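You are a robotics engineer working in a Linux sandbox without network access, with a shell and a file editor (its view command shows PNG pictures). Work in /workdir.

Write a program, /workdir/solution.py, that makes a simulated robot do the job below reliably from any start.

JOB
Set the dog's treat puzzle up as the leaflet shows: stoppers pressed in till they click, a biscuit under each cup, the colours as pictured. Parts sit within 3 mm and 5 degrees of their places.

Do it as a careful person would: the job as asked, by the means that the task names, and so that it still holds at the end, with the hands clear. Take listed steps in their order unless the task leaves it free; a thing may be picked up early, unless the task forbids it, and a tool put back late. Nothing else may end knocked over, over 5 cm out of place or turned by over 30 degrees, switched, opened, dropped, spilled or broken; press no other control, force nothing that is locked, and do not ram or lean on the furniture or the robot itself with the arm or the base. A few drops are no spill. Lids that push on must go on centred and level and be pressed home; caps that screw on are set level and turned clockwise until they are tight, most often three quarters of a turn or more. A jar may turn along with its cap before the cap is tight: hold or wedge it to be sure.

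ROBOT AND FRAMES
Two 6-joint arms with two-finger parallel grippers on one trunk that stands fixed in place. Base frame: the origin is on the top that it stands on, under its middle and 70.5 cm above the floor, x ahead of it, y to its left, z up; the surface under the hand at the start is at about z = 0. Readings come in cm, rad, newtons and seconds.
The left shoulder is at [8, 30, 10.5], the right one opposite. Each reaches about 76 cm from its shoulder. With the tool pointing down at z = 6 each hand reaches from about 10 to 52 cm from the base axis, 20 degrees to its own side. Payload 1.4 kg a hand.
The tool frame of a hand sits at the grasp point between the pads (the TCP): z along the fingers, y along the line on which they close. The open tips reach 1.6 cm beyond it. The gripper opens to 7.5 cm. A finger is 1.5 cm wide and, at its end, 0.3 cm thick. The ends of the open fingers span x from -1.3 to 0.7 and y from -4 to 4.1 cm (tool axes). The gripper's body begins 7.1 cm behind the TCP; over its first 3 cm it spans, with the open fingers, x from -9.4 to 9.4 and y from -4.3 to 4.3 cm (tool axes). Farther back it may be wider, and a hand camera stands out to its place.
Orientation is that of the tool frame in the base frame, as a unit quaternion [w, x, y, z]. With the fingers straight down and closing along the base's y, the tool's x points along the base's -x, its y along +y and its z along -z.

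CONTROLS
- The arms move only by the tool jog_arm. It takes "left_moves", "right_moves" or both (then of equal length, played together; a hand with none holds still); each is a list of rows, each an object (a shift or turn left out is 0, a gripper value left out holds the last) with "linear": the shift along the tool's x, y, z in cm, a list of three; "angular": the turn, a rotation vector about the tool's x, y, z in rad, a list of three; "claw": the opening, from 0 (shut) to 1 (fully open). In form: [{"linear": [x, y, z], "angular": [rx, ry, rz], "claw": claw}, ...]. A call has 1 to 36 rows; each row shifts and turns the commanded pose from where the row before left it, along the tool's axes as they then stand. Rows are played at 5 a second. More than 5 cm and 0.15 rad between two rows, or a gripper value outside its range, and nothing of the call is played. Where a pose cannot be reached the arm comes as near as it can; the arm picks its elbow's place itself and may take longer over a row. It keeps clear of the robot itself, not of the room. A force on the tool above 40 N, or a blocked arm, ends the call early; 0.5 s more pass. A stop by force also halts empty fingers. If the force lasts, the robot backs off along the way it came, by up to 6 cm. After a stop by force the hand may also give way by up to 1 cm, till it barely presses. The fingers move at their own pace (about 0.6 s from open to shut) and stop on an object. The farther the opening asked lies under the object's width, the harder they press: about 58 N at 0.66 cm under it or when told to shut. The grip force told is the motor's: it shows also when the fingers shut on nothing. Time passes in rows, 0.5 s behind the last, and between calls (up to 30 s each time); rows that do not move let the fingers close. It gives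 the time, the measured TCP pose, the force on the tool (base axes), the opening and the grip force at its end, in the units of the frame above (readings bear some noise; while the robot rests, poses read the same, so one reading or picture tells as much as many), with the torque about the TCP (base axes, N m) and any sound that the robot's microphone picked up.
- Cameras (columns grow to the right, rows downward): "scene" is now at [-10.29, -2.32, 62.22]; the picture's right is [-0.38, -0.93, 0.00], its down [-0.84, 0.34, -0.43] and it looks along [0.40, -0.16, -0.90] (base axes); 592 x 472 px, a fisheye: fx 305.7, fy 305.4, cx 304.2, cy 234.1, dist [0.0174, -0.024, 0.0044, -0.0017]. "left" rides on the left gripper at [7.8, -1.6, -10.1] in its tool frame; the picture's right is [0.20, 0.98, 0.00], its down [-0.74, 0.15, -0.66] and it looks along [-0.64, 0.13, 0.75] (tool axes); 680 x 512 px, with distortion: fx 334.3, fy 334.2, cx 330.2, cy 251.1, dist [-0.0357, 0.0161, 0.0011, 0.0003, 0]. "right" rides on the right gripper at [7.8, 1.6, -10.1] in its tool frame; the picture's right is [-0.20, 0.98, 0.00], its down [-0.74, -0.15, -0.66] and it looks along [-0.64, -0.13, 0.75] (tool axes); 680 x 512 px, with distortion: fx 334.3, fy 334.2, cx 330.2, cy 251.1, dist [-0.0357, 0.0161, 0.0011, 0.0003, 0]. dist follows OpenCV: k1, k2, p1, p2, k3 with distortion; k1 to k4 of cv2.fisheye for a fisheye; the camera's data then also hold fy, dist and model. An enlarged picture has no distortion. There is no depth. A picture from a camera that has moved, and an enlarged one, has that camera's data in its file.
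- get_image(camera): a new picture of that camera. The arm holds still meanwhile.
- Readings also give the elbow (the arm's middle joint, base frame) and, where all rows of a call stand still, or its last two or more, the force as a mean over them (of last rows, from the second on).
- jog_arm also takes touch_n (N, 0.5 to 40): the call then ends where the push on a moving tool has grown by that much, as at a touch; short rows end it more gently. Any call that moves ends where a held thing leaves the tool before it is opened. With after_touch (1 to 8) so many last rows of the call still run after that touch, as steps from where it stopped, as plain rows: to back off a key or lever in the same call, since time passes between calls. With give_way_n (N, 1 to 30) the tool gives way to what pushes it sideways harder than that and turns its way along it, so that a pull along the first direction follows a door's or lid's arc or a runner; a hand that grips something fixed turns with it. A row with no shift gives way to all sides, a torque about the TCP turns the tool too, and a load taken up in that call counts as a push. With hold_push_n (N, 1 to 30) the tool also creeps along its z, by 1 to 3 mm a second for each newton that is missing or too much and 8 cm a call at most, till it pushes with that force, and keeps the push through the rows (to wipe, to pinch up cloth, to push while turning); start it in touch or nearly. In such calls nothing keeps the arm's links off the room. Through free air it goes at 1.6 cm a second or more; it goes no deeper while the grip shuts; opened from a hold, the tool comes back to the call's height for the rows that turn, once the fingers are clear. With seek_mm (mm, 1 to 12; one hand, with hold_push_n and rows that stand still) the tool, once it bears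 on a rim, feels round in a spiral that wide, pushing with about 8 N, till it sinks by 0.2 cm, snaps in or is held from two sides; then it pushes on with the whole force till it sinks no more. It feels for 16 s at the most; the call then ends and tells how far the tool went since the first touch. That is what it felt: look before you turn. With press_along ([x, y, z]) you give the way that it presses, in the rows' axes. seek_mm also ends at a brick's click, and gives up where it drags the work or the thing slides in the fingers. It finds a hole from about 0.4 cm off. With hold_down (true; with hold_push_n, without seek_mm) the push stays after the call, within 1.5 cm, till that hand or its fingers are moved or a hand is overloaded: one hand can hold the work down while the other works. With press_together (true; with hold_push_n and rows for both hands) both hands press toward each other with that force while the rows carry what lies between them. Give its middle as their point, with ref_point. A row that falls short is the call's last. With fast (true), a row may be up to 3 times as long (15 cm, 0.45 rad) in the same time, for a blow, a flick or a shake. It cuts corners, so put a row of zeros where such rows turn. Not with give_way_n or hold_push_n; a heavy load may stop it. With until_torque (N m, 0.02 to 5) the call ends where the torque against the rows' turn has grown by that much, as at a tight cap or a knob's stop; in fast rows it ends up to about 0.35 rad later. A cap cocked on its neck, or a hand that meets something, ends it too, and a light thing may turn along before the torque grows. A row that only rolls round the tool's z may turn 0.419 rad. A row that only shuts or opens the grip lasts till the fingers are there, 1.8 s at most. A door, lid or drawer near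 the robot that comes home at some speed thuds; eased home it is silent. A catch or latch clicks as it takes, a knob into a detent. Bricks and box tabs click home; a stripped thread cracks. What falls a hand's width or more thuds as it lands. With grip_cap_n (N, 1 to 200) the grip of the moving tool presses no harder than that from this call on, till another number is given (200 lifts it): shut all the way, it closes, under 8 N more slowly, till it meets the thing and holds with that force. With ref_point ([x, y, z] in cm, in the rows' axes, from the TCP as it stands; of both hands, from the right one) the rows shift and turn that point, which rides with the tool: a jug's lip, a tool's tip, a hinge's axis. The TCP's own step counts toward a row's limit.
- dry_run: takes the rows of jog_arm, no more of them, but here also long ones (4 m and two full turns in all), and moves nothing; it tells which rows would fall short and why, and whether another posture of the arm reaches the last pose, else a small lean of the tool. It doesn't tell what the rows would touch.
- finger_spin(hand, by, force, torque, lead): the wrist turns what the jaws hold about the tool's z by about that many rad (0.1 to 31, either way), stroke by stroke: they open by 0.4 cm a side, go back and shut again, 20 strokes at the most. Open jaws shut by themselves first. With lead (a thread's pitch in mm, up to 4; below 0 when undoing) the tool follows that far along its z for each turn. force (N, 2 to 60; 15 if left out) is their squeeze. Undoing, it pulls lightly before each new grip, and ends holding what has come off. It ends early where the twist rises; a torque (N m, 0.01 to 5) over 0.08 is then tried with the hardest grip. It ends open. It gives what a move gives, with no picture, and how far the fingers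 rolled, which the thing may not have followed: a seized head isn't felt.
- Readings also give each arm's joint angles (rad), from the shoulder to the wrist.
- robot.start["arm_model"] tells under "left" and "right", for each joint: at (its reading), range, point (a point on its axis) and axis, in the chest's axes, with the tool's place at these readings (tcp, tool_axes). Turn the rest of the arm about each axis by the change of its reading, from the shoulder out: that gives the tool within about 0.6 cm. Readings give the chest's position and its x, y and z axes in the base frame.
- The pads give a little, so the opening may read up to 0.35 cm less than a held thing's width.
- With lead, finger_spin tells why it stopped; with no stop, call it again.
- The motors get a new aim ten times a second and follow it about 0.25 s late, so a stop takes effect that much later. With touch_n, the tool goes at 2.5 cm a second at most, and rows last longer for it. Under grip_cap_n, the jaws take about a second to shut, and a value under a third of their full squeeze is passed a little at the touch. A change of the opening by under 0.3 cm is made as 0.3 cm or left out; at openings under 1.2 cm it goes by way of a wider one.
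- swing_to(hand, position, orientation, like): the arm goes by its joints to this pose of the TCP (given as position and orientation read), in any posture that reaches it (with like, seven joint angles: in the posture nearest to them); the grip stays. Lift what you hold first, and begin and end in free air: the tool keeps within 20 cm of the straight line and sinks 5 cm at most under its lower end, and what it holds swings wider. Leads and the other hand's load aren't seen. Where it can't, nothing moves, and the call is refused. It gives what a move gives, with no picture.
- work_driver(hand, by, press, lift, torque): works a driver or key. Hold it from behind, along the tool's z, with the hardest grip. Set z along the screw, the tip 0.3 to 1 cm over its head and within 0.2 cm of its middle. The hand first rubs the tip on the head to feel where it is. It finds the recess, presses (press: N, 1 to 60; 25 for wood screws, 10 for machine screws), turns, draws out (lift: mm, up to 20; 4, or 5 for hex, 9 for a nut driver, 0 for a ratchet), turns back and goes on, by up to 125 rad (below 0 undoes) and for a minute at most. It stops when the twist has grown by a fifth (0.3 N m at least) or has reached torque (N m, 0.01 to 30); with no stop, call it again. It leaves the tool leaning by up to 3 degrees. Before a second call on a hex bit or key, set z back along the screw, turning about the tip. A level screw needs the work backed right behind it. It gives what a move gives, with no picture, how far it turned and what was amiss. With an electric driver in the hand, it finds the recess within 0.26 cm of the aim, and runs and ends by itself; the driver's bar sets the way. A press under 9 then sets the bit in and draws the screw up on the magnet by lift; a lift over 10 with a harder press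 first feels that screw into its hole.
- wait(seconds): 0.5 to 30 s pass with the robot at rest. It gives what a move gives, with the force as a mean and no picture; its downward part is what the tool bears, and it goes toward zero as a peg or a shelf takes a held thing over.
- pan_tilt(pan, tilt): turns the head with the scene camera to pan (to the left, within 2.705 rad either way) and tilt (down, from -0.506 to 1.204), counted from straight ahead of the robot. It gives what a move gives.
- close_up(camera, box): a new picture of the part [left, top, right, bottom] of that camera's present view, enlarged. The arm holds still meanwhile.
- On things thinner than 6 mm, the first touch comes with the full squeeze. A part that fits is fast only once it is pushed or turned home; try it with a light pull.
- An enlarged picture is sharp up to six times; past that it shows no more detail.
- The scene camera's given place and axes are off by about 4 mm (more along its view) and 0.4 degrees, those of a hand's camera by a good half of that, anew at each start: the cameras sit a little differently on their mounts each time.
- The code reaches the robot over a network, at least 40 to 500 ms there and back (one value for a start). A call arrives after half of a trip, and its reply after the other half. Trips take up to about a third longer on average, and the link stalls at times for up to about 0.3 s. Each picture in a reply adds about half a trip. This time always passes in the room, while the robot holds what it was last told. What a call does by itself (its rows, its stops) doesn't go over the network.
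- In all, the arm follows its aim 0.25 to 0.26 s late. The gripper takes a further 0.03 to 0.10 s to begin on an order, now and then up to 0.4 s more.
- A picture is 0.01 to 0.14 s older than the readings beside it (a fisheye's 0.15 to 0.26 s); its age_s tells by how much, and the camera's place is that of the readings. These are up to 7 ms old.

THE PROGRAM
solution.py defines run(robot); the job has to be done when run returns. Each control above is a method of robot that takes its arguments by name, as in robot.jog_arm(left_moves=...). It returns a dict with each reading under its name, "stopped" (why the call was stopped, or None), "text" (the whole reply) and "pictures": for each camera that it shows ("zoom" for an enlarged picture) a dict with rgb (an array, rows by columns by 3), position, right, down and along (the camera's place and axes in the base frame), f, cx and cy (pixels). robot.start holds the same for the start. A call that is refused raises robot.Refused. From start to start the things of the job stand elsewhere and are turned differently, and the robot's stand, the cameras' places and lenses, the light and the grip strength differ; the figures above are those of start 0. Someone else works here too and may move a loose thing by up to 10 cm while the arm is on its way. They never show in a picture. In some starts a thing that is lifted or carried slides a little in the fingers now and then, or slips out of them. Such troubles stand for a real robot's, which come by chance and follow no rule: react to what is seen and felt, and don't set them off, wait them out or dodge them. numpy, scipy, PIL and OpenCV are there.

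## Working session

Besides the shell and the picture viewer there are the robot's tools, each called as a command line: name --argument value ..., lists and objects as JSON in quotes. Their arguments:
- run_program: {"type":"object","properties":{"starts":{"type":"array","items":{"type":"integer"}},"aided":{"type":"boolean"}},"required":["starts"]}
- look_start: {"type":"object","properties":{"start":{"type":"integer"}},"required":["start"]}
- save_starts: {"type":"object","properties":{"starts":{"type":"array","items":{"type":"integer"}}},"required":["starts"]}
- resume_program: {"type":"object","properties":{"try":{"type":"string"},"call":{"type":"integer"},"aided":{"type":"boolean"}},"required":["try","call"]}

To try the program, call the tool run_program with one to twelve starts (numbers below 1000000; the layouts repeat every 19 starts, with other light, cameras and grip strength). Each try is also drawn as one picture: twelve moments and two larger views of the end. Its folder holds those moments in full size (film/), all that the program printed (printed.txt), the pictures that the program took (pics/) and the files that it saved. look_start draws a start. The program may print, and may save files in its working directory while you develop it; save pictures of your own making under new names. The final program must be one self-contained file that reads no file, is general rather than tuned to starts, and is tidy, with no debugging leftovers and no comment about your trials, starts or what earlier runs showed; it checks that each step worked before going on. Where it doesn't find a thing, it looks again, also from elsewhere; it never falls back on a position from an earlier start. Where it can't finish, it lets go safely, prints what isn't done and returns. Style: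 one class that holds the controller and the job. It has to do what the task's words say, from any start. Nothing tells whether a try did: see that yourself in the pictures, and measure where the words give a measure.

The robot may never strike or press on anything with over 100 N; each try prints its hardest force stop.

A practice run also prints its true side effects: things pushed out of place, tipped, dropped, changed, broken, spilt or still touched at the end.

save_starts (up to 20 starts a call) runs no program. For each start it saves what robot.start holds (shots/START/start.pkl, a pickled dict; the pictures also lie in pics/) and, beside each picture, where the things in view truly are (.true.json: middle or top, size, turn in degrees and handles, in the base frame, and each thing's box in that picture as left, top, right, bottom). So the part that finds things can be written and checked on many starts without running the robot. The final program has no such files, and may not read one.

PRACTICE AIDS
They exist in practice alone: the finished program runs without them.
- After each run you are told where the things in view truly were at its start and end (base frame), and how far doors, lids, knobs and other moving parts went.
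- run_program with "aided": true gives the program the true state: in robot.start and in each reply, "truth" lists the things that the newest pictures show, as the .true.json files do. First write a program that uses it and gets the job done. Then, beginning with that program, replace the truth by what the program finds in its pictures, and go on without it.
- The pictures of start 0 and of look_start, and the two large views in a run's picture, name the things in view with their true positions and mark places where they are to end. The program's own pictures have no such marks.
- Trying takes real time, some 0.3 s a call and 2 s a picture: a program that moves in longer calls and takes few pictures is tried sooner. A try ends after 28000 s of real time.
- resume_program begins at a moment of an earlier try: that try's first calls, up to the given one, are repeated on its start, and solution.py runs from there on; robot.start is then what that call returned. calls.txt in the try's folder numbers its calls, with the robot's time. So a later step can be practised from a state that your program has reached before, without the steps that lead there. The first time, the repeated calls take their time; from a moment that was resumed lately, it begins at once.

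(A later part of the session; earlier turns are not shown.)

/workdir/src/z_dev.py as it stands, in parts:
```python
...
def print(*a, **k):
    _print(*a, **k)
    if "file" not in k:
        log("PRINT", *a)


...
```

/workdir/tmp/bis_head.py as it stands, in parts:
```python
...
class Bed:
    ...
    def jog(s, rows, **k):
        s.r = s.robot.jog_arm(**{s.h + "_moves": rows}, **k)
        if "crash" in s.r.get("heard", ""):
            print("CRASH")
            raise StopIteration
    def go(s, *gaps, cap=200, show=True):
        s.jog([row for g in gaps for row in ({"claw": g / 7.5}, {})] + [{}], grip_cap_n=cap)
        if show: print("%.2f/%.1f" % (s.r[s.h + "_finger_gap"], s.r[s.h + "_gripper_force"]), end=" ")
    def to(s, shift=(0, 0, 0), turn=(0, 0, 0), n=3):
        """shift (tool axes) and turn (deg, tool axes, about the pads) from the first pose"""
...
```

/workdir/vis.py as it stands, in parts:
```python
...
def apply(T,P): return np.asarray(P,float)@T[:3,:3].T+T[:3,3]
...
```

```bash
cd /workdir && cat src/c_arm.py; cat src/b_parts.py
```

```text
# ---------------------------------------------------------------- the arms
# Joint angles `q` are the true ones: the readings plus the `offsets` that calibration finds.
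# It also finds `base`, the shift from the arm's own frame to the one that the head's camera sees.

OPENING = 2.0  # how much wider than a part the fingers come down on it
STIFFNESS = np.array([7800, 7800, 7800, 1000, 1000, 900])  # N cm per rad


def cheapest(options):
    return sorted(options, key=lambda option: option.cost)


@lru_cache(64)
def gripper(gap, side):
    """A hand in its tool frame: fingers, their carriage, body and wrist; given its side, also its camera."""
    solids = []
    for finger in (-1, 1):
        tip, knee, root = [(z, x, 0.58, finger * gap / 2, finger * (gap / 2 + thickness))
                           for z, x, thickness in ((1.51, -0.62, 0.28), (-0.85, -2.47, 0.65), (-5.5, -6.87, 2.6))]
        solids += [stack(tip, knee, step=0.1), stack(knee, root)]
    half = max(4.5, gap / 2 + 3)
    blocks = [(-5.5, -9, -9.6, 0.65, -half, half), (-9, -15, -7.3, -1.5, -2.9, 2.9), (-15, -22, -9, 1, -4, 4)]
    if side:
        blocks.append((-9.3, -12.7, 6.9, 10.3, -1.7 * side - 1.5, -1.7 * side + 1.5))
    solids += [stack((z0, *outline), (z1, *outline), step=0.5) for z0, z1, *outline in blocks]
    return shape(solids, blur=0.25)


def headroom(hand, tool, floor):
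    """How far the fingers have to be raised to clear a floor, and the height of the hand's body over it."""
    heights = [(solid.corners @ tool[2, :3]).min() + tool[2, 3] - floor for solid in hand.solids]
    lift = max(0, 0.25 - min(heights[:4]))
    return lift, min(heights[4:]) + lift


def holds_on(kind, T, side):
    """Ways to take a part however it lies: with the pads nearly level, at any lean that the table allows."""
    yaws = np.degrees(np.arctan2(T[2, 1], T[2, 0])) + np.array([0, 180, 15, 195, -15, 165])
    if abs(T[2, 2]) > 0.95:
        yaws = range(0, 360, 90 if kind is UPRIGHT else 20)
    elif kind is UPRIGHT:
        yaws = [yaw - wrap(yaw, 90) * (abs(wrap(yaw, 90)) < 20) for yaw in yaws[:2]]
    for yaw, opening in product(yaws, (OPENING, 1.2)):
        width = np.abs([np.sin(yaw * DEG), np.cos(yaw * DEG)]) @ (4, 1.6) if kind is UPRIGHT else kind.grasps[0].width
        hand = gripper(width + opening, side)
        for height, lean in product(kind.waists, range(-180, 180, 5)):
            tool = T @ tool_pose(Z * height, yaw, lean) @ shift(*-PAD)
            if abs(tool[2, 1]) < 0.4 and tool[2, 2] < -0.6:
                lift, spare = headroom(hand, tool, lowest(kind, T))
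                if lift < 0.6 and spare > 0.9:
                    cost = 2 / spare + 2 * lift + 8 * abs(tool[2, 1]) + 5 * (OPENING - opening)
                    yield SimpleNamespace(T=inverse(T) @ shift(z=lift) @ tool, width=width, opening=opening,
                                          direct=False, cost=cost + abs(height - kind.waists[0]) / 2)


def releases(kind, grasp, side):
    """For each way to rest over the origin, the best pose in which to let go of a held part; the best first.

    The part is turned about the line between the pads, best so far that it comes to stand.
    """
    hand, across, found = gripper(grasp.width + 1, side), pads_on(inverse(grasp.T))[:3, 1], []
    for over in {0, *(sign * over for over, _ in kind.falls for sign in (1, -1) if sign * over > -180)}:
        most, options = kind.steady if over == 0 else 15 * (kind is STOPPER), []
        for off in range(-most, most + 1, 5):
            T = resting(kind, turn(across * (over + off) * DEG))
            lift, spare = headroom(hand, T @ grasp.T, 0)
            lift += max(0, 0.9 - spare)
            if (T @ grasp.T)[2, 2] < -0.4 and lift < (3 if kind is STOPPER else 0.45):
                cost = abs(over) / 6 + 3 * (off / (most + 1)) ** 2 + 2 / max(spare, 0.9) + 4 * lift
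                options.append(SimpleNamespace(cost=cost, T=shift(z=lift) @ T, stands=over == 0,
                                               rest=resting(kind, turn(across * over * DEG))))
        found += cheapest(options)[:1]
    return cheapest(found)


def make_arm(start, name):
    model = start["arm_model"][name]
    chest = from_axes(start["chest axes"], start["chest position"])
    moving = np.linalg.norm(model["axis"], axis=1) > 0.5
    axes = unit(np.array(model["axis"])[moving]) @ chest[:3, :3].T
    points = carry(chest, np.array(model["point"])[moving])
    at = np.array(model["at"])[moving]
    arm = SimpleNamespace(name=name, side=1 if name == "left" else -1, moving=moving, axes=axes, points=points, at=at,
                          limits=np.array(model["range"])[moving].T, offsets=np.zeros(6), base=np.zeros(3), q=at,
                          home=chest @ from_axes(model["tool_axes"], model["tcp"]), held=None, parked=False)
    arm.read_mount = arm.mount = inverse(read_tool(start, name)) @ make_view(start["pictures"][name]).T
    return arm


def read_tool(reply, name):
    rotation = Rotation.from_quat(np.roll(reply[name + "_orientation"], -1))
    return pose(rotation.as_matrix(), reply[name + "_position"])


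def forward(arm, q):
    """The tool's pose at these joint angles, and its Jacobian."""
    T, axes, points = np.eye(4), np.zeros((6, 3)), np.zeros((6, 3))
    for i, change in enumerate(q - arm.at):
        axes[i], points[i] = T[:3, :3] @ arm.axes[i], carry(T, arm.points[i])
        rotation = cv2.Rodrigues(arm.axes[i] * change)[0]
        T = T @ pose(rotation, arm.points[i] - rotation @ arm.points[i])
    T = T @ arm.home
    return T, np.hstack([np.cross(axes, T[:3, 3] - points), axes]).T


def joints_at(arm, read, joints):
    """The true joint angles for a read tool pose, which is more exact than the read `joints`."""
    for _ in range(2):
        now, jacobian = forward(arm, joints)
        joints = joints + np.linalg.lstsq(jacobian, difference(now, read), rcond=1e-4)[0]
    return joints + arm.offsets


def tool_at(arm, q=None):
    return shift(*arm.base) @ forward(arm, arm.q if q is None else q)[0]


def fit_errors(arm, sightings):
    """The joints' offsets and the base's shift that explain pairs of joint readings and true tool poses."""
    def misfit(errors):
        tools = [shift(*errors[6:]) @ forward(arm, joints + errors[:6] * DEG)[0] for joints, _ in sightings]
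        gaps = [difference(tool, true) / np.repeat([0.12, 0.3 * DEG], 3) for tool, (_, true) in zip(tools, sightings)]
        return np.r_[np.ravel(gaps), errors / (1.5, 1.5, 2, 3, 3, 3, 2, 2, 2)]

    errors = least_squares(misfit, np.zeros(9)).x
    return errors[:6] * DEG, errors[6:]


def yielding(arm, q, point):
    """How far the soft joints have to be aimed past q for each newton that a point is to push straight down."""
    tool, jacobian = forward(arm, q)
    lever = point - arm.base - tool[:3, 3]
    return jacobian.T @ np.r_[-Z, np.cross(lever, -Z)] / STIFFNESS


def bearing(arm, point):
    """The direction from the arm's base to a point, in degrees."""
    return np.degrees(np.arctan2(point[1] - arm.points[0, 1], point[0] - arm.points[0, 0]))


def solve(arm, T, q=None, margin=0.03):
    """Joint angles for a tool pose; at a joint's limit the orientation gives way, not the position."""
    if q is None:
        swing = (bearing(arm, T[:3, 3]) - bearing(arm, arm.home[:3, 3])) * DEG * arm.axes[0, 2]
        q = np.r_[arm.at[0] + swing, arm.at[1:]]
    low, high = arm.limits + arm.offsets + [[margin], [-margin]]
    weights = np.array([1, 1, 1, 5, 5, 5])
    for _ in range(30):
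        now, jacobian = forward(arm, q)
        error, jacobian = difference(shift(*arm.base) @ now, T) * weights, jacobian * weights[:, None]
        for _ in range(2):
            step = np.linalg.solve(jacobian.T @ jacobian + 0.05 * np.eye(6), jacobian.T @ error)
            jacobian = jacobian * ~((q <= low) & (step < 0) | (q >= high) & (step > 0))
        q = np.clip(q + step / max(1, np.abs(step).max() / 0.5), low, high)
        if np.abs(step).max() < 2e-5:
            break
    return q


def reaches(arm, T, q):
    tool = tool_at(arm, q)
    return distance(tool, T) < 0.1 and angle(tool, T) < 0.5


def steps_between(A, B, length, degrees):
    count = int(np.ceil(max(distance(A, B) / length, angle(A, B) / degrees, 1e-6)))
    return [between(A, B, (i + 1) / count) for i in range(count)]


def glide(arm, q, T, pace=2.0, margin=0.03):
    """The joint path that takes the tool from q straight to T."""
    path = [q]
    for waypoint in steps_between(tool_at(arm, q), T, pace, 4.5):
        path.append(solve(arm, waypoint, path[-1], margin))
    return path


def sweep(start, end):
    """The joint path that eases from one set of angles to another."""
    count = 2 + int(np.abs(end - start).max() / 0.06)
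    return [start + (end - start) * share for share in 0.5 - 0.5 * np.cos(np.linspace(0, np.pi, count))]


def skirt(arm, start, end):
    """The joint path on which the tool keeps to the robot's side of what stands between two poses."""
    A, B = tool_at(arm, start), tool_at(arm, end)
    corner = between(A, B, 0.4)
    corner[0, 3] = min(A[0, 3], B[0, 3]) - 1
    path = glide(arm, start, corner, margin=0.11)
    return path + glide(arm, path[-1], B, margin=0.11)[1:]


def rows_along(arm, path):
    """Rows for jog_arm that follow a joint path."""
    poses = [tool_at(arm, path[0] - arm.offsets)]
    for q in path[1:]:
        poses += steps_between(poses[-1], tool_at(arm, q - arm.offsets), 4.5, 8)
    steps = [inverse(a) @ b for a, b in zip(poses, poses[1:])]
    return [{"linear": step[:3, 3].tolist(), "angular": rotvec(step).tolist()} for step in steps]


def post(x, y, radius, height):
    return shape([lathe((radius, 0), (radius, height))]), shift(x, y)


ROBOT = [post(6, 30, 5.5, 25), post(6, -30, 5.5, 25), post(3, 0, 4.5, 50)]
PROBE = shape([lathe((0.5, 0), (5, 5), (5, 12))])  # the room that a hand needs over a part
BOUNDS = [(shape([stack((0, *outline), (25, *outline), step=2)]), np.eye(4))  # beyond them stand things of no concern
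          for outline in ((49, 60, -70, 60), (18, 60, -70, -59), (42, 60, -60, -48))]


# ---------------------------------------------------------------- the puzzle's parts
# The board's x axis points from its wells to its mortises. A part's origin is the middle of its underside,
# but a bottle's lies between its pins.

WOOD, WHITE = (205, 165, 105), (225, 224, 220)
BOARD_TOP, TRAY_FLOOR = 2.4, 0.4
COLUMNS = (8.3, 0.0, -8.3)
MORTISES = [shift(5, y, 0.9) for y in COLUMNS]
CRADLES = [shift(5, y, 13.15) for y in (4.15, -4.15)]
WELLS = [shift(-5, y, 1.9) for y in COLUMNS]
HOLLOWS = [shift(-5, y, 1.52) for y in COLUMNS]
MOUTH = shift(z=1.19)
PAD = np.array([-0.3, 0, 0.9])


def upright_solids():
    solids = [[(1.5, -2, 2, -0.8, 0.8), (11.85, -2, 2, -0.8, 0.8)],
              [(0, -1.37, 1.37, -0.67, 0.67), (0.13, -1.5, 1.5, -0.8, 0.8), (1.5, -1.5, 1.5, -0.8, 0.8)]]
    prong = (11.85, 0.47, 2), (13.4, 0.47, 2), (13.8, 0.685, 2), (14.2, 0.9, 1.6)
    solids += [[(z, side * inner, side * outer, -0.8, 0.8) for z, inner, outer in prong] for side in (-1, 1)]
    return [stack(*layers, step=0.11, most=24) for layers in solids]


def pin_solids(side):
    collar, pin = lathe((0.8, 1.9), (0.8, 3.08), (0.66, 3.22)), lathe((0.4, 3.22), (0.4, 3.86), (0.26, 4))
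    return [moved(turn(X * side * 90 * DEG), solid) for solid in (collar, pin)]


def board_rims():
    corners = np.array([(1.55, 0.85), (-1.55, 0.85), (-1.55, -0.85), (1.55, -0.85)])
    for y in COLUMNS:
        yield rim((-5, y, BOARD_TOP), 2.72)
        for a, b in zip(corners, np.roll(corners, 1, axis=0)):
            inward = np.r_[-0.2 * unit(a + b), -1]
            yield line_samples(np.r_[a + (5, y), BOARD_TOP], np.r_[b + (5, y), BOARD_TOP], Z, inward, 0.15)


def board_with(items):
    """The board with these parts in their seats, as one shape."""
    slab = stack((0, -9.2, 9.2, -12.5, 12.5), (BOARD_TOP, -9.2, 9.2, -12.5, 12.5), step=0.4)
    solids = [slab] + [moved(item.seat, solid) for item in items for solid in item.kind.solids]
    colours = [(235, 195, 130)] + [colour for item in items for colour in item.kind.colours]
    return shape(solids, colours, board_rims(), name="board", grain=0.5)


def tray_rim(*rails):
    """What stands up from a tray's floor: its walls, and the rails of a rack."""
    sides = [stack((0, *side), (1.2, *side), step=0.6) for side in ((10.3, 11, -14, 14), (-10, 10, 14.3, 15))]
    return shape([moved(turn(Z * yaw * DEG), side) for side in sides for yaw in (0, 180)]
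                 + [stack((TRAY_FLOOR, *rail), (2, *rail), step=0.4) for rail in rails])


def grasps(*kinds):
    """Ways to hold a standing part, from (turn about it, height of the pads, its width there, dislike)."""
    return [SimpleNamespace(T=tool_pose(Z * height, yaw, lean) @ shift(*-PAD), width=width,
                            cost=dislike + ((lean - 22) / 12) ** 2)
            for yaw, height, width, dislike in kinds for lean in (-6, 1, 8, 15, 22, 29, 36, 43)]


def part(name, solids, colours, rims=(), **facts):
    """A loose part, which looks the same after a turn by `period`.

    `force` is the grip on it (None if it is brittle) and `push` the most that it is pushed home with.
    It is carried to `hover` above its seat and can first touch the seat from `entry` above.
    Once dropped it may lie in one of its `falls` or be propped up in one of its `leans`, both given as
    (tilt, turn about itself). It is then taken at one of its `waists`, and comes to stand if it is let go
    at a tilt of no more than `steady`.
    """
    return shape(solids, colours, rims, name=name, grain=0.3, **facts)


def cup(name, colour):
    solids = [lathe((2.5, 0), (2.61, 0.11), (2.61, 0.8), (2.0, 3.4), (1.2, 3.9)),
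              lathe((1.2, 3.9), (1.2, 5.5), (1.0, 5.7))]
    return part(name, solids, [colour] * 2, period=15, grasps=grasps((0, 5.0, 2.4, 0)), printed=0.65 * np.array(colour),
                force=18, push=4, entry=0.5, hover=3.5, waists=[4.7, 5.1], steady=35,
                falls=[(103, 0)], leans=[(22, 0), (80, 0), (125, 0)])


BOARD = board_with([])
TRAY = shape([stack((0, -10.3, 10.3, -14.3, 14.3), (1.2, -11, 11, -15, 15), step=0.5)], [(100, 125, 95)],
             name="tray", grain=0.5)
RIM, RIM_WITH_RACK = tray_rim(), tray_rim((2.85, 3.55, -9.9, 9.9), (6.85, 7.55, -9.9, 9.9))
LEAFLET = shape([stack((0, 0, 19, -21, 21), (26.4, 14.5, 14.6, -21, 21), step=0.8)], [(185, 183, 175)],
                name="leaflet", grain=0.8)
PAGE = np.array([unit((14.5, 0, 26.4)), Y, (0, 0, 0)])
PICTURED_WELLS = np.array([(2.2, y, 4.05) for y in (-12.2, -15.3, -18.3)])
UPRIGHT = part("upright", upright_solids(), [WOOD] * 4, period=180, grasps=grasps((0, 9.5, 1.6, 0), (90, 10.5, 4.0, 6)),
               force=55, push=8, entry=1.5, hover=3.5, waists=[9.0, 7.5, 10.8, 5.0], steady=0,
               falls=[(90, 90), (90, 0)], leans=[(78, 90), (102, 90), (78, 0), (102, 0)])
BOTTLE = part("bottle", [lathe((1.92, -6.66), (2.1, -6.48), (2.1, 1.84)), *pin_solids(1), *pin_solids(-1)],
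              [(205, 122, 52)] + [WHITE] * 4, [rim(Z * 1.84, 1.74)], period=180,
              grasps=grasps((90, -1.8, 4.2, 0), (70, -1.8, 4.2, 0.5), (110, -1.8, 4.2, 0.5), (0, 1.8, 4.2, 12)),
              force=25, push=4, entry=2.75, hover=5.0, waists=[-3.0, -2.0, -4.6], steady=15,
              falls=[(90, 25), (90, -25)], leans=[(72, 0), (108, 0), (72, 60), (72, -60), (90, 90)])
STOPPER = part("stopper", [lathe((2.16, 0.65), (2.16, 1.76), (1.96, 1.96)), lathe((1.58, 0), (1.7, 0.18), (1.7, 0.65))],
               [WHITE] * 2, [rim(Z * 1.96, 0.7)], period=15, grasps=grasps((0, 1.6, 4.3, 0)),
               force=50, push=32, entry=0.65, hover=2.8, waists=[1.2], steady=65,
               falls=[(90, 0), (180, 0)], leans=[(25, 0), (60, 0), (120, 0), (155, 0)])
BISCUIT = part("biscuit", [lathe((1.2, 0), (1.45, 0.25), (1.45, 1.55), (1.2, 1.8))], [(135, 88, 58)], period=15,
               grasps=grasps((0, 1.45, 2.9, 0)), force=None, push=0, entry=0.4, hover=2.8, waists=[0.9], steady=45,
               falls=[(90, 0)], leans=[(25, 0), (60, 0)])
CUPS = [cup("red cup", (180, 60, 50)), cup("yellow cup", (215, 185, 70)), cup("blue cup", (60, 100, 165))]
KIT = [UPRIGHT] * 3 + [BOTTLE] * 2 + [STOPPER] * 2 + [BISCUIT] * 3 + CUPS
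KINDS = {kind.name: kind for kind in KIT}


def resting(kind, rotation):
    """The pose in which a part that is turned so rests on the plane z = 0, with its middle over the origin."""
    x, y, _ = carry(rotation, kind.middle)
    return shift(-x, -y, -lowest(kind, rotation)) @ rotation


def attitudes_of(kind, fallen):
    """The ways in which a part may stand or, after a fall, also lie or lean."""
    turns = [turn(Z * yaw * DEG) for yaw in (range(-90, 90, 10) if kind.period == 180 else [0])]
    for over, roll in kind.falls + kind.leans if fallen else ():
        yaws = np.arange(0, 360, min(15, 36 / kind.radius) / np.sin(over * DEG) if over < 180 else 360)
        turns += [turn(Z * yaw * DEG) @ turn(Y * over * DEG) @ turn(Z * roll * DEG) for yaw in yaws]
    return [resting(kind, rotation) for rotation in turns]


def settled(kind, T, eye, others):
    """A pose moved along the line of sight till the part rests on the table or on other things."""
    def is_free(T):
        return lowest(kind, T) > 0.1 and clearance([(kind, T)], others, 0) > -0.25

    if kind is BISCUIT and tilt(T) > 90:
        T = T @ turn_about(kind.middle, X * np.pi)
    sinks = is_free(T)
    step = shift(*(0.15 if sinks else -0.15) * unit(carry(T, kind.middle) - eye))
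    for _ in range(30):
        if is_free(step @ T) != sinks:
            break
        T = step @ T
    return T


def fit_resting(view, kind, T, others, reach, tipping=0.6, tries=3):
    """Fits a part that can slide and turn where it rests, and tip by about so many degrees."""
    upright_axes = from_axes(T[:3, :3], kind.middle)
    return fit(view, kind, T, (1, 1, 0.25, tipping, tipping, 8), reach, others, pivot=upright_axes, tries=tries)


def fit_loose(view, kind, T, others, fallen, reach, rounds=0):
    """Fits a loose part; in each further round also from turns in which it would look much the same."""
    def fit_from(start, reach, tries):
        if fallen:
            start = fit_resting(view, kind, settled(kind, start, view.T[:3, 3], others), others, reach, 8, tries).T
            return fit_resting(view, kind, settled(kind, start, view.T[:3, 3], others), others, 0.3, 4, 1)
        return fit_resting(view, kind, start, others, reach, tries=tries)

    turns = [Z * degrees for degrees in (-35, -15, 15, 35) if kind.period == 180]
    turns += [axis * degrees for axis in (X, Y) for degrees in (-20, 20) if fallen]
    best = fit_from(T, reach, 5 if reach > 0.75 else 3)
    for _ in range(rounds if turns else 0):
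        other = best_of(fit_from(best.T @ turn_about(kind.middle, vector * DEG), 0.75, 2) for vector in turns)
        if other.score < best.score + 0.02:
            break
        best = other
    return best


def agreement(views, kind, T, others):
    """How much the pictures, each of which may be a little off, speak for a pose or against it."""
    fits = [fit(view, kind, T, (0.4, 0.4, 0.4, 1, 1, 1), 0.7, others, tries=3) for view in views]
    return sum(result.sight * (clarity(view, kind, result.T, others) + result.score - 1.05)
               for view, result in zip(views, fits) if result.sight)


def pads_on(grip):
    """In a held part's frame: the point between the pads, with y across them and z along the part."""
    tool = inverse(grip)
    across = unit(tool[:3, 1] * [1, 1, 0])
    return from_axes([np.cross(across, Z), across, Z], carry(tool, PAD))


def slack(item):
    """How far a held part can slide before it leaves the fingers."""
    return max(0.1, item.kind.points[:, 2].max() - pads_on(item.grip)[2, 3])


def fit_held(view, kind, tool, grips, others, loose=False):
    """Fits a held part, which can only shift and turn as the pads let it, from each of the grips."""
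    spread = (0.6, 0.12, 0.6, 2, 10) if loose else (0.6, 0.08, 0.6, 1, 8)
    return fit(view, kind, tool @ grips[0], (*spread, 8 if kind is BOTTLE else 0.7), 0.6, others,
               starts=[tool @ grip for grip in grips], pivot=pads_on(grips[0]), tries=4)


def round_about(point, reach):
    """The ranges of x and y within reach of a point."""
    return point[:2, None] + (-reach, reach)


def table_places(x_range, y_range, z, step):
    return np.stack(np.meshgrid(np.arange(*x_range, step), np.arange(*y_range, step), [z]), -1).reshape(-1, 3)
```

```bash
cd /workdir && tail -n +30 solution.py; ls -t runs | head -30; ls runs | wc -l; cat tmp/lad2.py; cat src/z_dev.py | head -120
```

```text
    except StopIteration: pass
def test(b):
    gap = lambda: b.r["left_finger_gap"]
    b.go(4.9, show=False)
    b.jog([{"linear": [0, 0, -2]}] * 3)
    def offset():
        g = [gap()]
        for _ in range(2):
            b.go(gap() - 0.4, show=False)
            g.append(gap())
        return np.angle(np.exp(2j * np.pi * np.array(g) / 0.1).mean()) / 2 / np.pi * 10
    def rows(wide, step, *more):
        return [{"claw": wide / 7.5, "linear": [0, 0, -step]}, {"claw": 4.4 / 7.5, "linear": [0, 0, step]}, {}, {}]
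    for name, r, cap in (("7.5 .01", rows(7.5, 0.01), 200), ("7.5 .3", rows(7.5, 0.3), 200), ("5.5 .3", rows(5.5, 0.3), 200), ("4.9 .3", rows(4.9, 0.3), 200),
                    ("cap5", [{"claw": 5.5 / 7.5}, {}, {"claw": 4.4 / 7.5}, {}, {}], 5), ("cap12", [{"claw": 5.5 / 7.5}, {}, {"claw": 4.4 / 7.5}, {}, {}], 12)):
        print(name, end=": ")
        for n in range(10):
            t = b.r["time_s"]
            b.jog(r, grip_cap_n=cap)
            t, g = b.r["time_s"] - t, gap()
            print("%.0f" % offset(), end=" ")
        print("t %.1f gap %.2f" % (t, g))
056_start7
055_start7
054_start7
053_start7
052_start7
051_start7
050_start1
050_start4
050_start7
050_start12
050_start10
050_start15
049_start0
048_start15
048_start10
048_start7
048_start3
048_start0
048_start4
047_start0
047_start7
047_start4
047_start15
046_start17
046_start13
046_start12
046_start8
045_start2
045_start1
045_start12
97
import json,glob,re,pickle,numpy as np
from scipy.spatial.transform import Rotation as R
def yaw(s):
    for f in glob.glob(f'shots/{s}/pics/*.true.json'):
        d=json.load(open(f))
        d=d if isinstance(d,list) else d.get('things',d)
        for t in d:
            if 'biscuit' in t['name']: return t['yaw']
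rows=[]
for d in sorted(glob.glob('runs/04[0-8]_start*')+glob.glob('runs/050*')):
    s=int(d.split('start')[1]); y0=yaw(s); plan=None; seq=[]
    for l in open(d+'/log.txt'):
        m=re.search(r'PLAN\s+(DETOUR)?\s*biscuit \[\s*(\S+)\s+(\S+)\s+(\S+)\s*\] (\w+) yaw (\S+) lean (\S+)',l)
        if m: plan=m; seq=[]; rows.append((d[5:],y0,m,seq))
        m=re.search(r"grip_cap_n': 200.*gap (\S+) (\S+)",l)
        if m and plan: seq.append('%s/%s%s'%(m[1],m[2],'X' if 'crash' in l else ''))
        if 'DROP biscuit' in l: y0=None
out=[]
for d,y0,m,seq in rows:
    if seq and y0 is not None and not m[1]:
        rel=(float(m[6])-y0)
        out.append((abs((rel+7.5)%15-7.5),abs((rel+15)%30-15),abs((rel+11.25)%22.5-11.25),d,m[5],m[6],m[7],' '.join(seq)))
for o in sorted(out): print('%.0f %2.0f %2.0f'%o[:3],*o[3:])


# ======== development only
import pickle, time, traceback
from PIL import Image
np.set_printoptions(precision=2, suppress=True, linewidth=200)
LOG = open("log.txt", "w")
STATE = SimpleNamespace(calls=0, fits=[], rgb={}, t=0.0, quiet=False, pics=[], draw={}, replies=[], results=[], truth=None)


def log(*a):
    print(f"[{STATE.calls}]", *a, file=LOG, flush=True)


def D6(d):
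    return np.r_[d[:3], np.degrees(d[3:])]


class Proxy:
    def __init__(self, robot):
        self._r, self.start, self.Refused = robot, robot.start, robot.Refused

    def __getattr__(self, name):
        def call(**kw):
            STATE.calls += 1
            r = getattr(self._r, name)(**kw)
            STATE.replies.append((STATE.calls, name, kw, {k: v for k, v in r.items() if k not in ("pictures", "text")}))
            if r.get("pictures") and "truth" in r and STATE.truth:
                log("TRUTH", [(t["name"], t["centre"]) for t in r["truth"] if STATE.truth in t["name"]])
            if r.get("pictures"):
                STATE.pics.append(STATE.calls)
            if name == "jog_arm":
                h = "left" if "left_moves" in kw else "right"
                extra = [l for l in r["text"].split("\n") if not l.startswith(("left_", "right_", "time_s", "chest", "head", "left joints", "right joints"))]
                log("jog", h, len(kw[h + "_moves"]), {k: v for k, v in kw.items() if "moves" not in k and k != "press_along"}, "t", r["time_s"], "P", r[h + "_position"], "F", r[h + "_ft_force"], "gap", r[h + "_finger_gap"], r[h + "_gripper_force"], *[e[:100 if e.startswith("stopped") else 300] for e in extra], *["KEY:" + k[:30] for k in r if not k.startswith(("left", "right", "chest", "head", "time")) and k not in ("text", "stopped", "pictures")])
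            return r
        return call


_make_view, _fit = make_view, fit


def make_view(picture):
    v = _make_view(picture)
    v.n = STATE.calls
    v.pic = {k: x for k, x in picture.items() if k != "rgb"}
    return v


def fit(view, part, guess, spread, reach, others=(), starts=None, pivot=None, tries=1):
    r = _fit(view, part, guess, spread, reach, others, starts, pivot, tries)
    STATE.results = STATE.results[-3:] + [r]
    views, start = [view], starts[0] if starts and len(starts) < 5 else None
    name = getattr(part, "name", "fingers")
    if not STATE.quiet:
        r.share = clarity(view, part, r.T, others)
        if r.share > 0.6 or pivot is not None or tries == 5: log("  fit", name, "clear %.2f score %.2f sight %.2f" % (r.share, r.score, r.sight), "col %.2f" % (colour_match(views[0], part, r.T, others) if part.colours else 0), "at", r.T[:3, 3], "yaw %.1f tilt %.1f" % (heading(r.T), tilt(r.T)), "d", D6(difference(guess if start is None else start, r.T)))
        for v in views:
            s, o, _ = visible_edges(part, r.T, v.T[:3, 3])
            k = in_sight(v, carry(r.T, s[:, :3]), others); s, o = s[k], o[k]
            STATE.draw.setdefault(v.n, []).append((project(v, carry(r.T, s[:, :3])).astype(np.float32), o, r.share))
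        STATE.fits.append(dict(views=[(v.n, v.T, [(float(h.solids[2].corners[:, 1].min() * 2), T) for h, T in v.hiders]) for v in views], part=name, nsolids=len(part.solids), starts=starts, tries=tries, guess=guess, spread=spread, reach=reach, start=start, pivot=pivot, T=r.T, share=r.share,
                               others=[(getattr(k, "name", None), T) for k, T in others]))
    return r


def mark(v, item, others):
    s, o, _ = visible_edges(item.kind, item.T, v.T[:3, 3])
    k = in_sight(v, carry(item.T, s[:, :3]), others); s, o = s[k], o[k]
    if len(s) > 3:
        share = clarity(v, item.kind, item.T, others)
        STATE.draw.setdefault(v.n, []).append((project(v, carry(item.T, s[:, :3])).astype(np.float32), o, share))
        log("  seen", item.kind.name, "in", v.n, "clear %.2f col %.2f" % (share, colour_match(v, item.kind, item.T, others)), carry(item.T, item.kind.middle), "yaw %.0f tilt %.0f" % (heading(item.T), tilt(item.T)))


STATES, RESUME, DROPS, STOP_AT, RANDOM_DROPS = {}, None, {}, 99, 0


class Dev(TreatPuzzle):
    def prepare(self):
        if not RESUME:
            return super().prepare()
        s = RESUME
        for arm, a in zip(self.arms, s["arms"]):
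            vars(arm).update(a)
        self.note(self.first)
        self.head_mount = s["head"]
        self.board, self.leaflet = SimpleNamespace(kind=BOARD, T=s["board"]), SimpleNamespace(kind=LEAFLET, T=s["leaflet"])
        self.steps = [(KINDS[n], seat) for n, seat in s["steps"]]
        self.loose = [SimpleNamespace(kind=KINDS[n], T=T, fallen=f, views=[]) for n, T, f in s["loose"]]
        self.placed = [SimpleNamespace(kind=self.steps[i][0], seat=self.steps[i][1], hangs=h) for i, h in s["placed"]]
        self.trays = [((RIM_WITH_RACK, RIM)[i], T) for i, T in s["trays"]]
        self.sure, self.setbacks = s["sure"], s["tries"]
        self.drop = s["drop"] and (self.arms[s["drop"][0]], *s["drop"][1:])

    def save(self, tries):
        start = dict(self.robot.start)
        start["pictures"] = {k: {**p, "rgb": np.zeros_like(p["rgb"])} for k, p in start["pictures"].items()}
        start.pop("truth", None)
        STATE.start = getattr(STATE, "start", start)
        STATES[STATE.calls] = dict(
            calls=STATE.calls, start=STATE.start, head=self.head_mount, board=self.board.T, leaflet=self.leaflet.T,
            arms=[dict(offsets=a.offsets, base=a.base, mount=a.mount, parked=a.parked) for a in self.arms],
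            steps=[(k.name, s) for k, s in self.steps], loose=[(i.kind.name, i.T, i.fallen) for i in self.loose],
            trays=[(0 if k is RIM_WITH_RACK else 1, T) for k, T in self.trays], sure=self.sure, tries=tries,
            drop=self.drop and (int(self.drop[0] is self.arms[1]), *self.drop[1:]),
            placed=[(next(n for n, (k, s) in enumerate(self.steps) if k is i.kind and s is i.seat), i.hangs) for i in self.placed])

    def advance(self):
        self.save(0)
        kind, seat = self.undone()[0]
        if len(self.placed) >= STOP_AT:
            raise KeyError("stop here")
        log("STEP", kind.name, seat[:3, 3], "setbacks", self.setbacks)
        super().advance()

    def recover(self):
        if not any(a.held for a in self.arms):
            self.save(self.setbacks)
        log("RECOVER")
```

```bash
cd /workdir && cat tmp/bis_head.py - > solution.py <<'EOF'
def test(b):
    print("start gap", b.r["left_finger_gap"])
    for shift, turn in (((0, 0, -0.35), (0, 0, 15)), ((0, 0, 0), (0, 0, 15)), ((0, 0, 0), (0, 0, 7.5)), ((0, 0, -0.35), (0, 0, 0)), ((0, 0, 0), (0, 0, 0))):
        b.go(4.0, show=False)
        b.to(shift, turn)
        for w in (2.9, 2.8):
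            b.go(w + 1.1, w + 0.3, w)
EOF
```

```text
(no output)
```

resume_program --try "050_start7" --call 355

```text
start 7: the program crashed; ended at 1184 s after 2 calls; force stops 0; side effects: none; picture: runs/057_start7/film.png
truly, at the start (base frame, cm): puzzle board middle [30.3, -13.0, 1.2], turned -94.0 degrees; puzzle upright middle [36.7, -37.8, 7.6], turned -91.0 degrees; puzzle upright middle [36.6, -45.3, 7.6], turned -91.0 degrees; puzzle upright middle [36.4, -52.8, 7.6], turned -91.0 degrees; treat bottle middle [26.7, -38.9, 4.7], turned -91.0 degrees; treat bottle middle [26.4, -51.3, 4.7], turned -91.0 degrees; dog biscuit middle [25.5, 31.3, 1.3], turned -90.0 degrees; hiding cup middle [37.0, 22.3, 3.3], turned -90.0 degrees; dog biscuit middle [25.5, 25.1, 1.3], turned -90.0 degrees; hiding cup middle [36.9, 14.0, 3.3], turned -90.0 degrees; dog biscuit middle [25.4, 18.9, 1.3], turned -90.0 degrees; hiding cup middle [37.0, 30.6, 3.3], turned -90.0 degrees; bottle stopper middle [23.7, 11.3, 1.4], turned -90.0 degrees; bottle stopper middle [30.9, 8.8, 1.4], turned -90.0 degrees; upright tray middle [31.4, -45.2, 1.0], turned -91.0 degrees; treat tray middle [31.0, 19.8, 0.6], turned -90.0 degrees
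truly, at the end (base frame, cm): puzzle board middle [30.3, -13.0, 1.2], turned -94.0 degrees; puzzle upright middle [35.8, -5.1, 8.0], turned -94.0 degrees; puzzle upright middle [35.3, -13.3, 8.0], turned -94.0 degrees; puzzle upright middle [34.8, -21.6, 8.0], turned -94.0 degrees; treat bottle middle [35.6, -9.1, 10.8], turned 86.0 degrees; treat bottle middle [35.1, -17.4, 10.8], turned -93.0 degrees; dog biscuit middle [25.5, 31.3, 1.3], turned -90.0 degrees; hiding cup middle [37.0, 22.3, 3.3], turned -90.0 degrees; dog biscuit middle [25.5, 25.1, 1.3], turned -90.0 degrees; hiding cup middle [36.9, 14.0, 3.3], turned -90.0 degrees; dog biscuit middle [24.9, -20.9, 2.4], turned -142.0 degrees; hiding cup middle [37.0, 30.6, 3.3], turned -90.0 degrees; bottle stopper middle [35.0, -17.4, 15.3], turned 100.0 degrees; bottle stopper middle [35.6, -9.1, 15.3], turned -113.0 degrees; treat tray middle [30.9, 19.8, 0.6], turned -90.0 degrees; treat puzzle leaflet middle [54.0, 13.0, 13.3], turned -90.0 degrees
start gap 4.77
Traceback (most recent call last):
  File "solution.py", line 29, in run
    try: test(Bed(robot))
         ~~~~^^^^^^^^^^^^
  File "solution.py", line 35, in test
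    b.to(shift, turn)
    ~~~~^^^^^^^^^^^^^
  File "solution.py", line 25, in to
    s.jog([{"linear": Rn.inv().apply(pg - p).tolist(), "angular": (Rn.inv() * Rg).as_rotvec().tolist()}, {}])
    ~~~~~^^^^^^^^^^^^^^^^^^^^^^^^^^^^^^^^^^^^^^^^^^^^^^^^^^^^^^^^^^^^^^^^^^^^^^^^^^^^^^^^^^^^^^^^^^^^^^^^^^^^
  File "solution.py", line 10, in jog
    s.r = s.robot.jog_arm(**{s.h + "_moves": rows}, **k)
          ~~~~~~~~~~~~~~~^^^^^^^^^^^^^^^^^^^^^^^^^^^^^^^
Refused: row 1 steps farther than a row can; nothing moved
```

```bash
cd /workdir && python3 - <<'EOF'
s=open('tmp/bis_head.py').read()
s=s.replace('''            s.jog([{"linear": Rn.inv().apply(pg - p).tolist(), "angular": (Rn.inv() * Rg).as_rotvec().tolist()}, {}])''','''            k = int((Rn.inv() * Rg).magnitude() / 0.1) + 1
            rv, rows, Ra = (Rn.inv() * Rg).as_rotvec() / k, [], Rn
            for _ in range(k):
                rows.append({"linear": (Ra.inv().apply(pg - p) / k).tolist(), "angular": rv.tolist()})
                Ra = Ra * R.from_rotvec(rv)
            s.jog(rows + [{}])''')
open('tmp/bis_head.py','w').write(s)
EOF
cat tmp/bis_head.py - > solution.py <<'EOF'
def test(b):
    print("start gap", b.r["left_finger_gap"])
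    for shift, turn in (((0, 0, -0.35), (0, 0, 15)), ((0, 0, 0), (0, 0, 15)), ((0, 0, 0), (0, 0, 7.5)), ((0, 0, -0.35), (0, 0, 0)), ((0, 0, 0), (0, 0, 0))):
        b.go(4.0, show=False)
        b.to(shift, turn)
        for w in (2.9, 2.8):
            b.go(w + 1.1, w + 0.3, w)
EOF
```

```text
(no output)
```

resume_program --try "050_start7" --call 355

```text
start 7: the program ran to its end; ended at 1194 s after 6 calls; force stops 0; side effects: tp biscuit1 broken; picture: runs/058_start7/film.png
truly, at the start (base frame, cm): puzzle board middle [30.3, -13.0, 1.2], turned -94.0 degrees; puzzle upright middle [36.7, -37.8, 7.6], turned -91.0 degrees; puzzle upright middle [36.6, -45.3, 7.6], turned -91.0 degrees; puzzle upright middle [36.4, -52.8, 7.6], turned -91.0 degrees; treat bottle middle [26.7, -38.9, 4.7], turned -91.0 degrees; treat bottle middle [26.4, -51.3, 4.7], turned -91.0 degrees; dog biscuit middle [25.5, 31.3, 1.3], turned -90.0 degrees; hiding cup middle [37.0, 22.3, 3.3], turned -90.0 degrees; dog biscuit middle [25.5, 25.1, 1.3], turned -90.0 degrees; hiding cup middle [36.9, 14.0, 3.3], turned -90.0 degrees; dog biscuit middle [25.4, 18.9, 1.3], turned -90.0 degrees; hiding cup middle [37.0, 30.6, 3.3], turned -90.0 degrees; bottle stopper middle [23.7, 11.3, 1.4], turned -90.0 degrees; bottle stopper middle [30.9, 8.8, 1.4], turned -90.0 degrees; upright tray middle [31.4, -45.2, 1.0], turned -91.0 degrees; treat tray middle [31.0, 19.8, 0.6], turned -90.0 degrees
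truly, at the end (base frame, cm): puzzle board middle [30.3, -13.0, 1.2], turned -94.0 degrees; puzzle upright middle [35.8, -5.1, 8.0], turned -94.0 degrees; puzzle upright middle [35.3, -13.3, 8.0], turned -94.0 degrees; puzzle upright middle [34.8, -21.6, 8.0], turned -94.0 degrees; treat bottle middle [35.6, -9.1, 10.8], turned 86.0 degrees; treat bottle middle [35.1, -17.4, 10.8], turned -93.0 degrees; dog biscuit middle [25.5, 31.3, 1.3], turned -90.0 degrees; hiding cup middle [37.0, 22.3, 3.3], turned -90.0 degrees; dog biscuit middle [730.0, 995.0, -6069.6], turned -91.0 degrees; hiding cup middle [36.9, 14.0, 3.3], turned -90.0 degrees; dog biscuit middle [24.9, -20.9, 2.4], turned -142.0 degrees; hiding cup middle [37.0, 30.6, 3.3], turned -90.0 degrees; bottle stopper middle [35.0, -17.4, 15.3], turned 100.0 degrees; bottle stopper middle [35.6, -9.1, 15.3], turned -113.0 degrees; treat tray middle [30.9, 19.8, 0.6], turned -90.0 degrees; treat puzzle leaflet middle [54.0, 13.0, 13.3], turned -90.0 degrees
start gap 4.77

at [ 0.1   0.   -0.13] [ 0.1  0.2 13.3] 2.91/2.5 CRASH
```

```bash
cd /workdir && cat tmp/bis_head.py - > solution.py <<'EOF'
def test(b):
    b.go(4.0, 3.3, 3.0)
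    for cap in (1, 2, 3):
        print("\ncap", cap, end=" ")
        b.go(0, cap=cap)
        b.jog([{}] * 5)
        print("%.2f/%.1f" % (b.r["left_finger_gap"], b.r["left_gripper_force"]), end=" ")
        b.go(4.0, 3.3, 3.0)
EOF
grep -h "grip_cap_n': [0-9][,}]" runs/0[0-3]*/log.txt | sed 's/.*grip_cap_n/cap/; s/ t .*gap/ gap/' | cut -c1-60 | sort | uniq -c | sort -k3 | head -40
```

```text
      1 cap': 5} gap 1.85 0.5 heard: crash stopped in row 3 (left ha
      1 cap': 5} gap 2.83 7.9
      1 cap': 5} gap 2.84 5.9
      1 cap': 5} gap 2.84 6.8
      1 cap': 5} gap 2.84 8.2
      1 cap': 5} gap 2.86 6.4
      1 cap': 6} gap 2.83 7.5
      1 cap': 6} gap 2.83 8.4
      1 cap': 6} gap 2.86 6.5
      1 cap': 6} gap 2.86 6.6
```

resume_program --try "050_start7" --call 355

```text
start 7: the program ran to its end; ended at 1187 s after 2 calls; force stops 0; side effects: tp biscuit1 broken; bit~0/1 is still touched; picture: runs/059_start7/film.png
truly, at the start (base frame, cm): puzzle board middle [30.3, -13.0, 1.2], turned -94.0 degrees; puzzle upright middle [36.7, -37.8, 7.6], turned -91.0 degrees; puzzle upright middle [36.6, -45.3, 7.6], turned -91.0 degrees; puzzle upright middle [36.4, -52.8, 7.6], turned -91.0 degrees; treat bottle middle [26.7, -38.9, 4.7], turned -91.0 degrees; treat bottle middle [26.4, -51.3, 4.7], turned -91.0 degrees; dog biscuit middle [25.5, 31.3, 1.3], turned -90.0 degrees; hiding cup middle [37.0, 22.3, 3.3], turned -90.0 degrees; dog biscuit middle [25.5, 25.1, 1.3], turned -90.0 degrees; hiding cup middle [36.9, 14.0, 3.3], turned -90.0 degrees; dog biscuit middle [25.4, 18.9, 1.3], turned -90.0 degrees; hiding cup middle [37.0, 30.6, 3.3], turned -90.0 degrees; bottle stopper middle [23.7, 11.3, 1.4], turned -90.0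 degrees; bottle stopper middle [30.9, 8.8, 1.4], turned -90.0 degrees; upright tray middle [31.4, -45.2, 1.0], turned -91.0 degrees; treat tray middle [31.0, 19.8, 0.6], turned -90.0 degrees
truly, at the end (base frame, cm): puzzle board middle [30.3, -13.0, 1.2], turned -94.0 degrees; puzzle upright middle [35.8, -5.1, 8.0], turned -94.0 degrees; puzzle upright middle [35.3, -13.3, 8.0], turned -94.0 degrees; puzzle upright middle [34.8, -21.6, 8.0], turned -94.0 degrees; treat bottle middle [35.6, -9.1, 10.8], turned 86.0 degrees; treat bottle middle [35.1, -17.4, 10.8], turned -93.0 degrees; dog biscuit middle [25.5, 31.3, 1.3], turned -90.0 degrees; hiding cup middle [37.0, 22.3, 3.3], turned -90.0 degrees; dog biscuit middle [730.0, 995.0, -6069.6], turned -90.0 degrees; hiding cup middle [36.9, 14.0, 3.3], turned -90.0 degrees; dog biscuit middle [24.9, -20.9, 2.4], turned -142.0 degrees; hiding cup middle [37.0, 30.6, 3.3], turned -90.0 degrees; bottle stopper middle [35.0, -17.4, 15.3], turned 100.0 degrees; bottle stopper middle [35.6, -9.1, 15.3], turned -113.0 degrees; treat tray middle [30.9, 19.8, 0.6], turned -90.0 degrees; treat puzzle leaflet middle [54.0, 13.0, 13.3], turned -90.0 degrees
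2.97/0.0 
cap 1 CRASH
```

```bash
cd /workdir && python3 tmp/lad2.py | awk '{$1="";$2="";$3="";print}' | sort -t_ -k2,2V -k1,1 | cut -c1-110 | head -100
```

```text
   048_start0 left 15 15 2.89/0.9 2.86/4.7
   047_start0 left 15 15 3.11/0.0 3.02/0.1 2.91/0.1 2.82/15.5
   048_start0 left 90 22 2.87/0.8 2.86/5.1
   047_start0 left -0 22 3.11/0.1 3.02/0.0 2.91/0.1 2.82/15.3
   048_start0 left -4 22 2.89/0.1 2.86/3.7
   045_start1 left 0 15 3.1/0.1 2.86/3.2
   045_start2 right 60 22 3.11/0.1 2.85/2.8
   048_start3 left 2 22 3.11/0.1 2.86/3.7
   048_start3 left 30 22 2.88/1.3 2.86/4.7
   048_start3 left 89 22 2.9/0.9 2.86/4.0
   050_start4 left 15 22 2.89/0.9 2.86/3.9
   048_start4 left 15 22 2.91/0.4 2.86/3.8
   041_start4 left 15 22 3.09/0.1 2.86/3.7
   041_start4 left 30 22 2.89/1.1 2.86/4.0
   041_start4 left 45 22 2.89/1.9 2.86/4.5
   043_start6 left 30 22 2.88/1.2 2.85/4.2
   043_start6 left 45 22 2.88/1.0 2.85/4.5
   043_start6 left -0 22 3.1/0.0 2.85/4.1
   050_start7 left 0 15 2.88/0.2 2.82/0.1X 2.73/0.0 2.64/0.0
   042_start7 left 0 15 2.88/0.8 2.85/4.1
   047_start7 left 0 15 2.88/1.4 2.85/5.2
   048_start7 left 12 22 2.91/0.2 3.0/0.0 2.73/0.2X 2.85/0.0
   042_start7 left 30 22 2.88/2.0 2.88/5.1
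   050_start7 left 89 22 2.91/0.5 2.82/0.1X 2.73/0.1 2.61/0.0
   042_start7 left -45 22 3.09/0.0 2.88/3.7
   048_start7 right 69 29 2.88/0.9 2.85/3.4
   050_start7 right 73 29 2.88/0.6 2.85/4.3
   047_start7 right 75 29 2.91/0.0 2.85/3.2
   046_start8 left 45 15 2.88/1.6 2.85/4.4
   046_start8 left 90 22 2.88/1.5 2.85/4.5
   046_start8 left -0 22 3.1/0.1 2.85/3.5
   042_start9 left 0 22 2.88/0.7 2.85/3.5
   042_start9 left 15 22 2.88/1.7 2.85/4.8
   042_start9 left 30 22 2.88/2.0 2.85/4.0
   042_start10 left 0 22 2.9/0.1 2.88/4.1
   042_start10 left 15 22 2.9/0.7 2.85/3.5
   042_start10 left 30 22 2.88/1.9 2.85/4.0
   042_start11 left 30 22 2.91/0.2 2.86/4.1
   042_start11 left 45 22 2.89/1.4 2.86/3.7
   042_start11 right 75 29 2.89/0.6 2.86/3.8
   046_start12 left 30 22 2.88/1.7 2.84/4.2
   046_start12 left 90 22 2.88/1.5 2.84/4.4
   045_start12 left -0 22 2.88/0.4 2.84/3.6
   046_start12 left -0 22 3.1/0.1 2.84/3.8
   044_start12 right 135 29 2.88/0.6 2.86/4.6
   046_start13 left 30 22 2.89/1.3 2.86/3.7
   046_start13 left 90 22 2.88/0.7 2.85/4.3
   046_start13 left -0 15 2.89/0.7 2.86/3.9
   043_start14 left 0 22 3.12/0.1 2.89/3.8
   043_start14 left 15 22 2.89/1.6 2.85/4.7
   043_start14 left 30 15 2.89/1.5 2.85/4.4
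   048_start15 left 0 22 3.11/0.1 3.01/0.0 2.92/0.0 2.81/13.7
   043_start15 left 15 22 2.89/1.1 2.86/4.8
   043_start15 left 30 22 2.88/1.3 2.86/4.1
   043_start15 left -0 22 2.9/0.0 2.87/3.8
   050_start15 left -0 22 2.89/0.4 2.86/3.5
   043_start16 left 0 22 2.88/1.1 2.86/4.8
   043_start16 left 30 22 2.88/1.9 2.86/4.3
   043_start16 left -60 22 2.88/0.4 2.86/4.0
   045_start17 left 45 15 2.9/0.1 2.86/2.6
   044_start17 left 45 15 2.88/0.7 2.86/4.3
   044_start17 left 75 15 2.88/1.5 2.86/4.0
   043_start17 left 75 15 3.1/0.1 2.86/3.8
   044_start17 left 90 22 2.88/1.0 2.86/4.2
   043_start17 right 75 29 2.88/0.3 2.86/4.4
```

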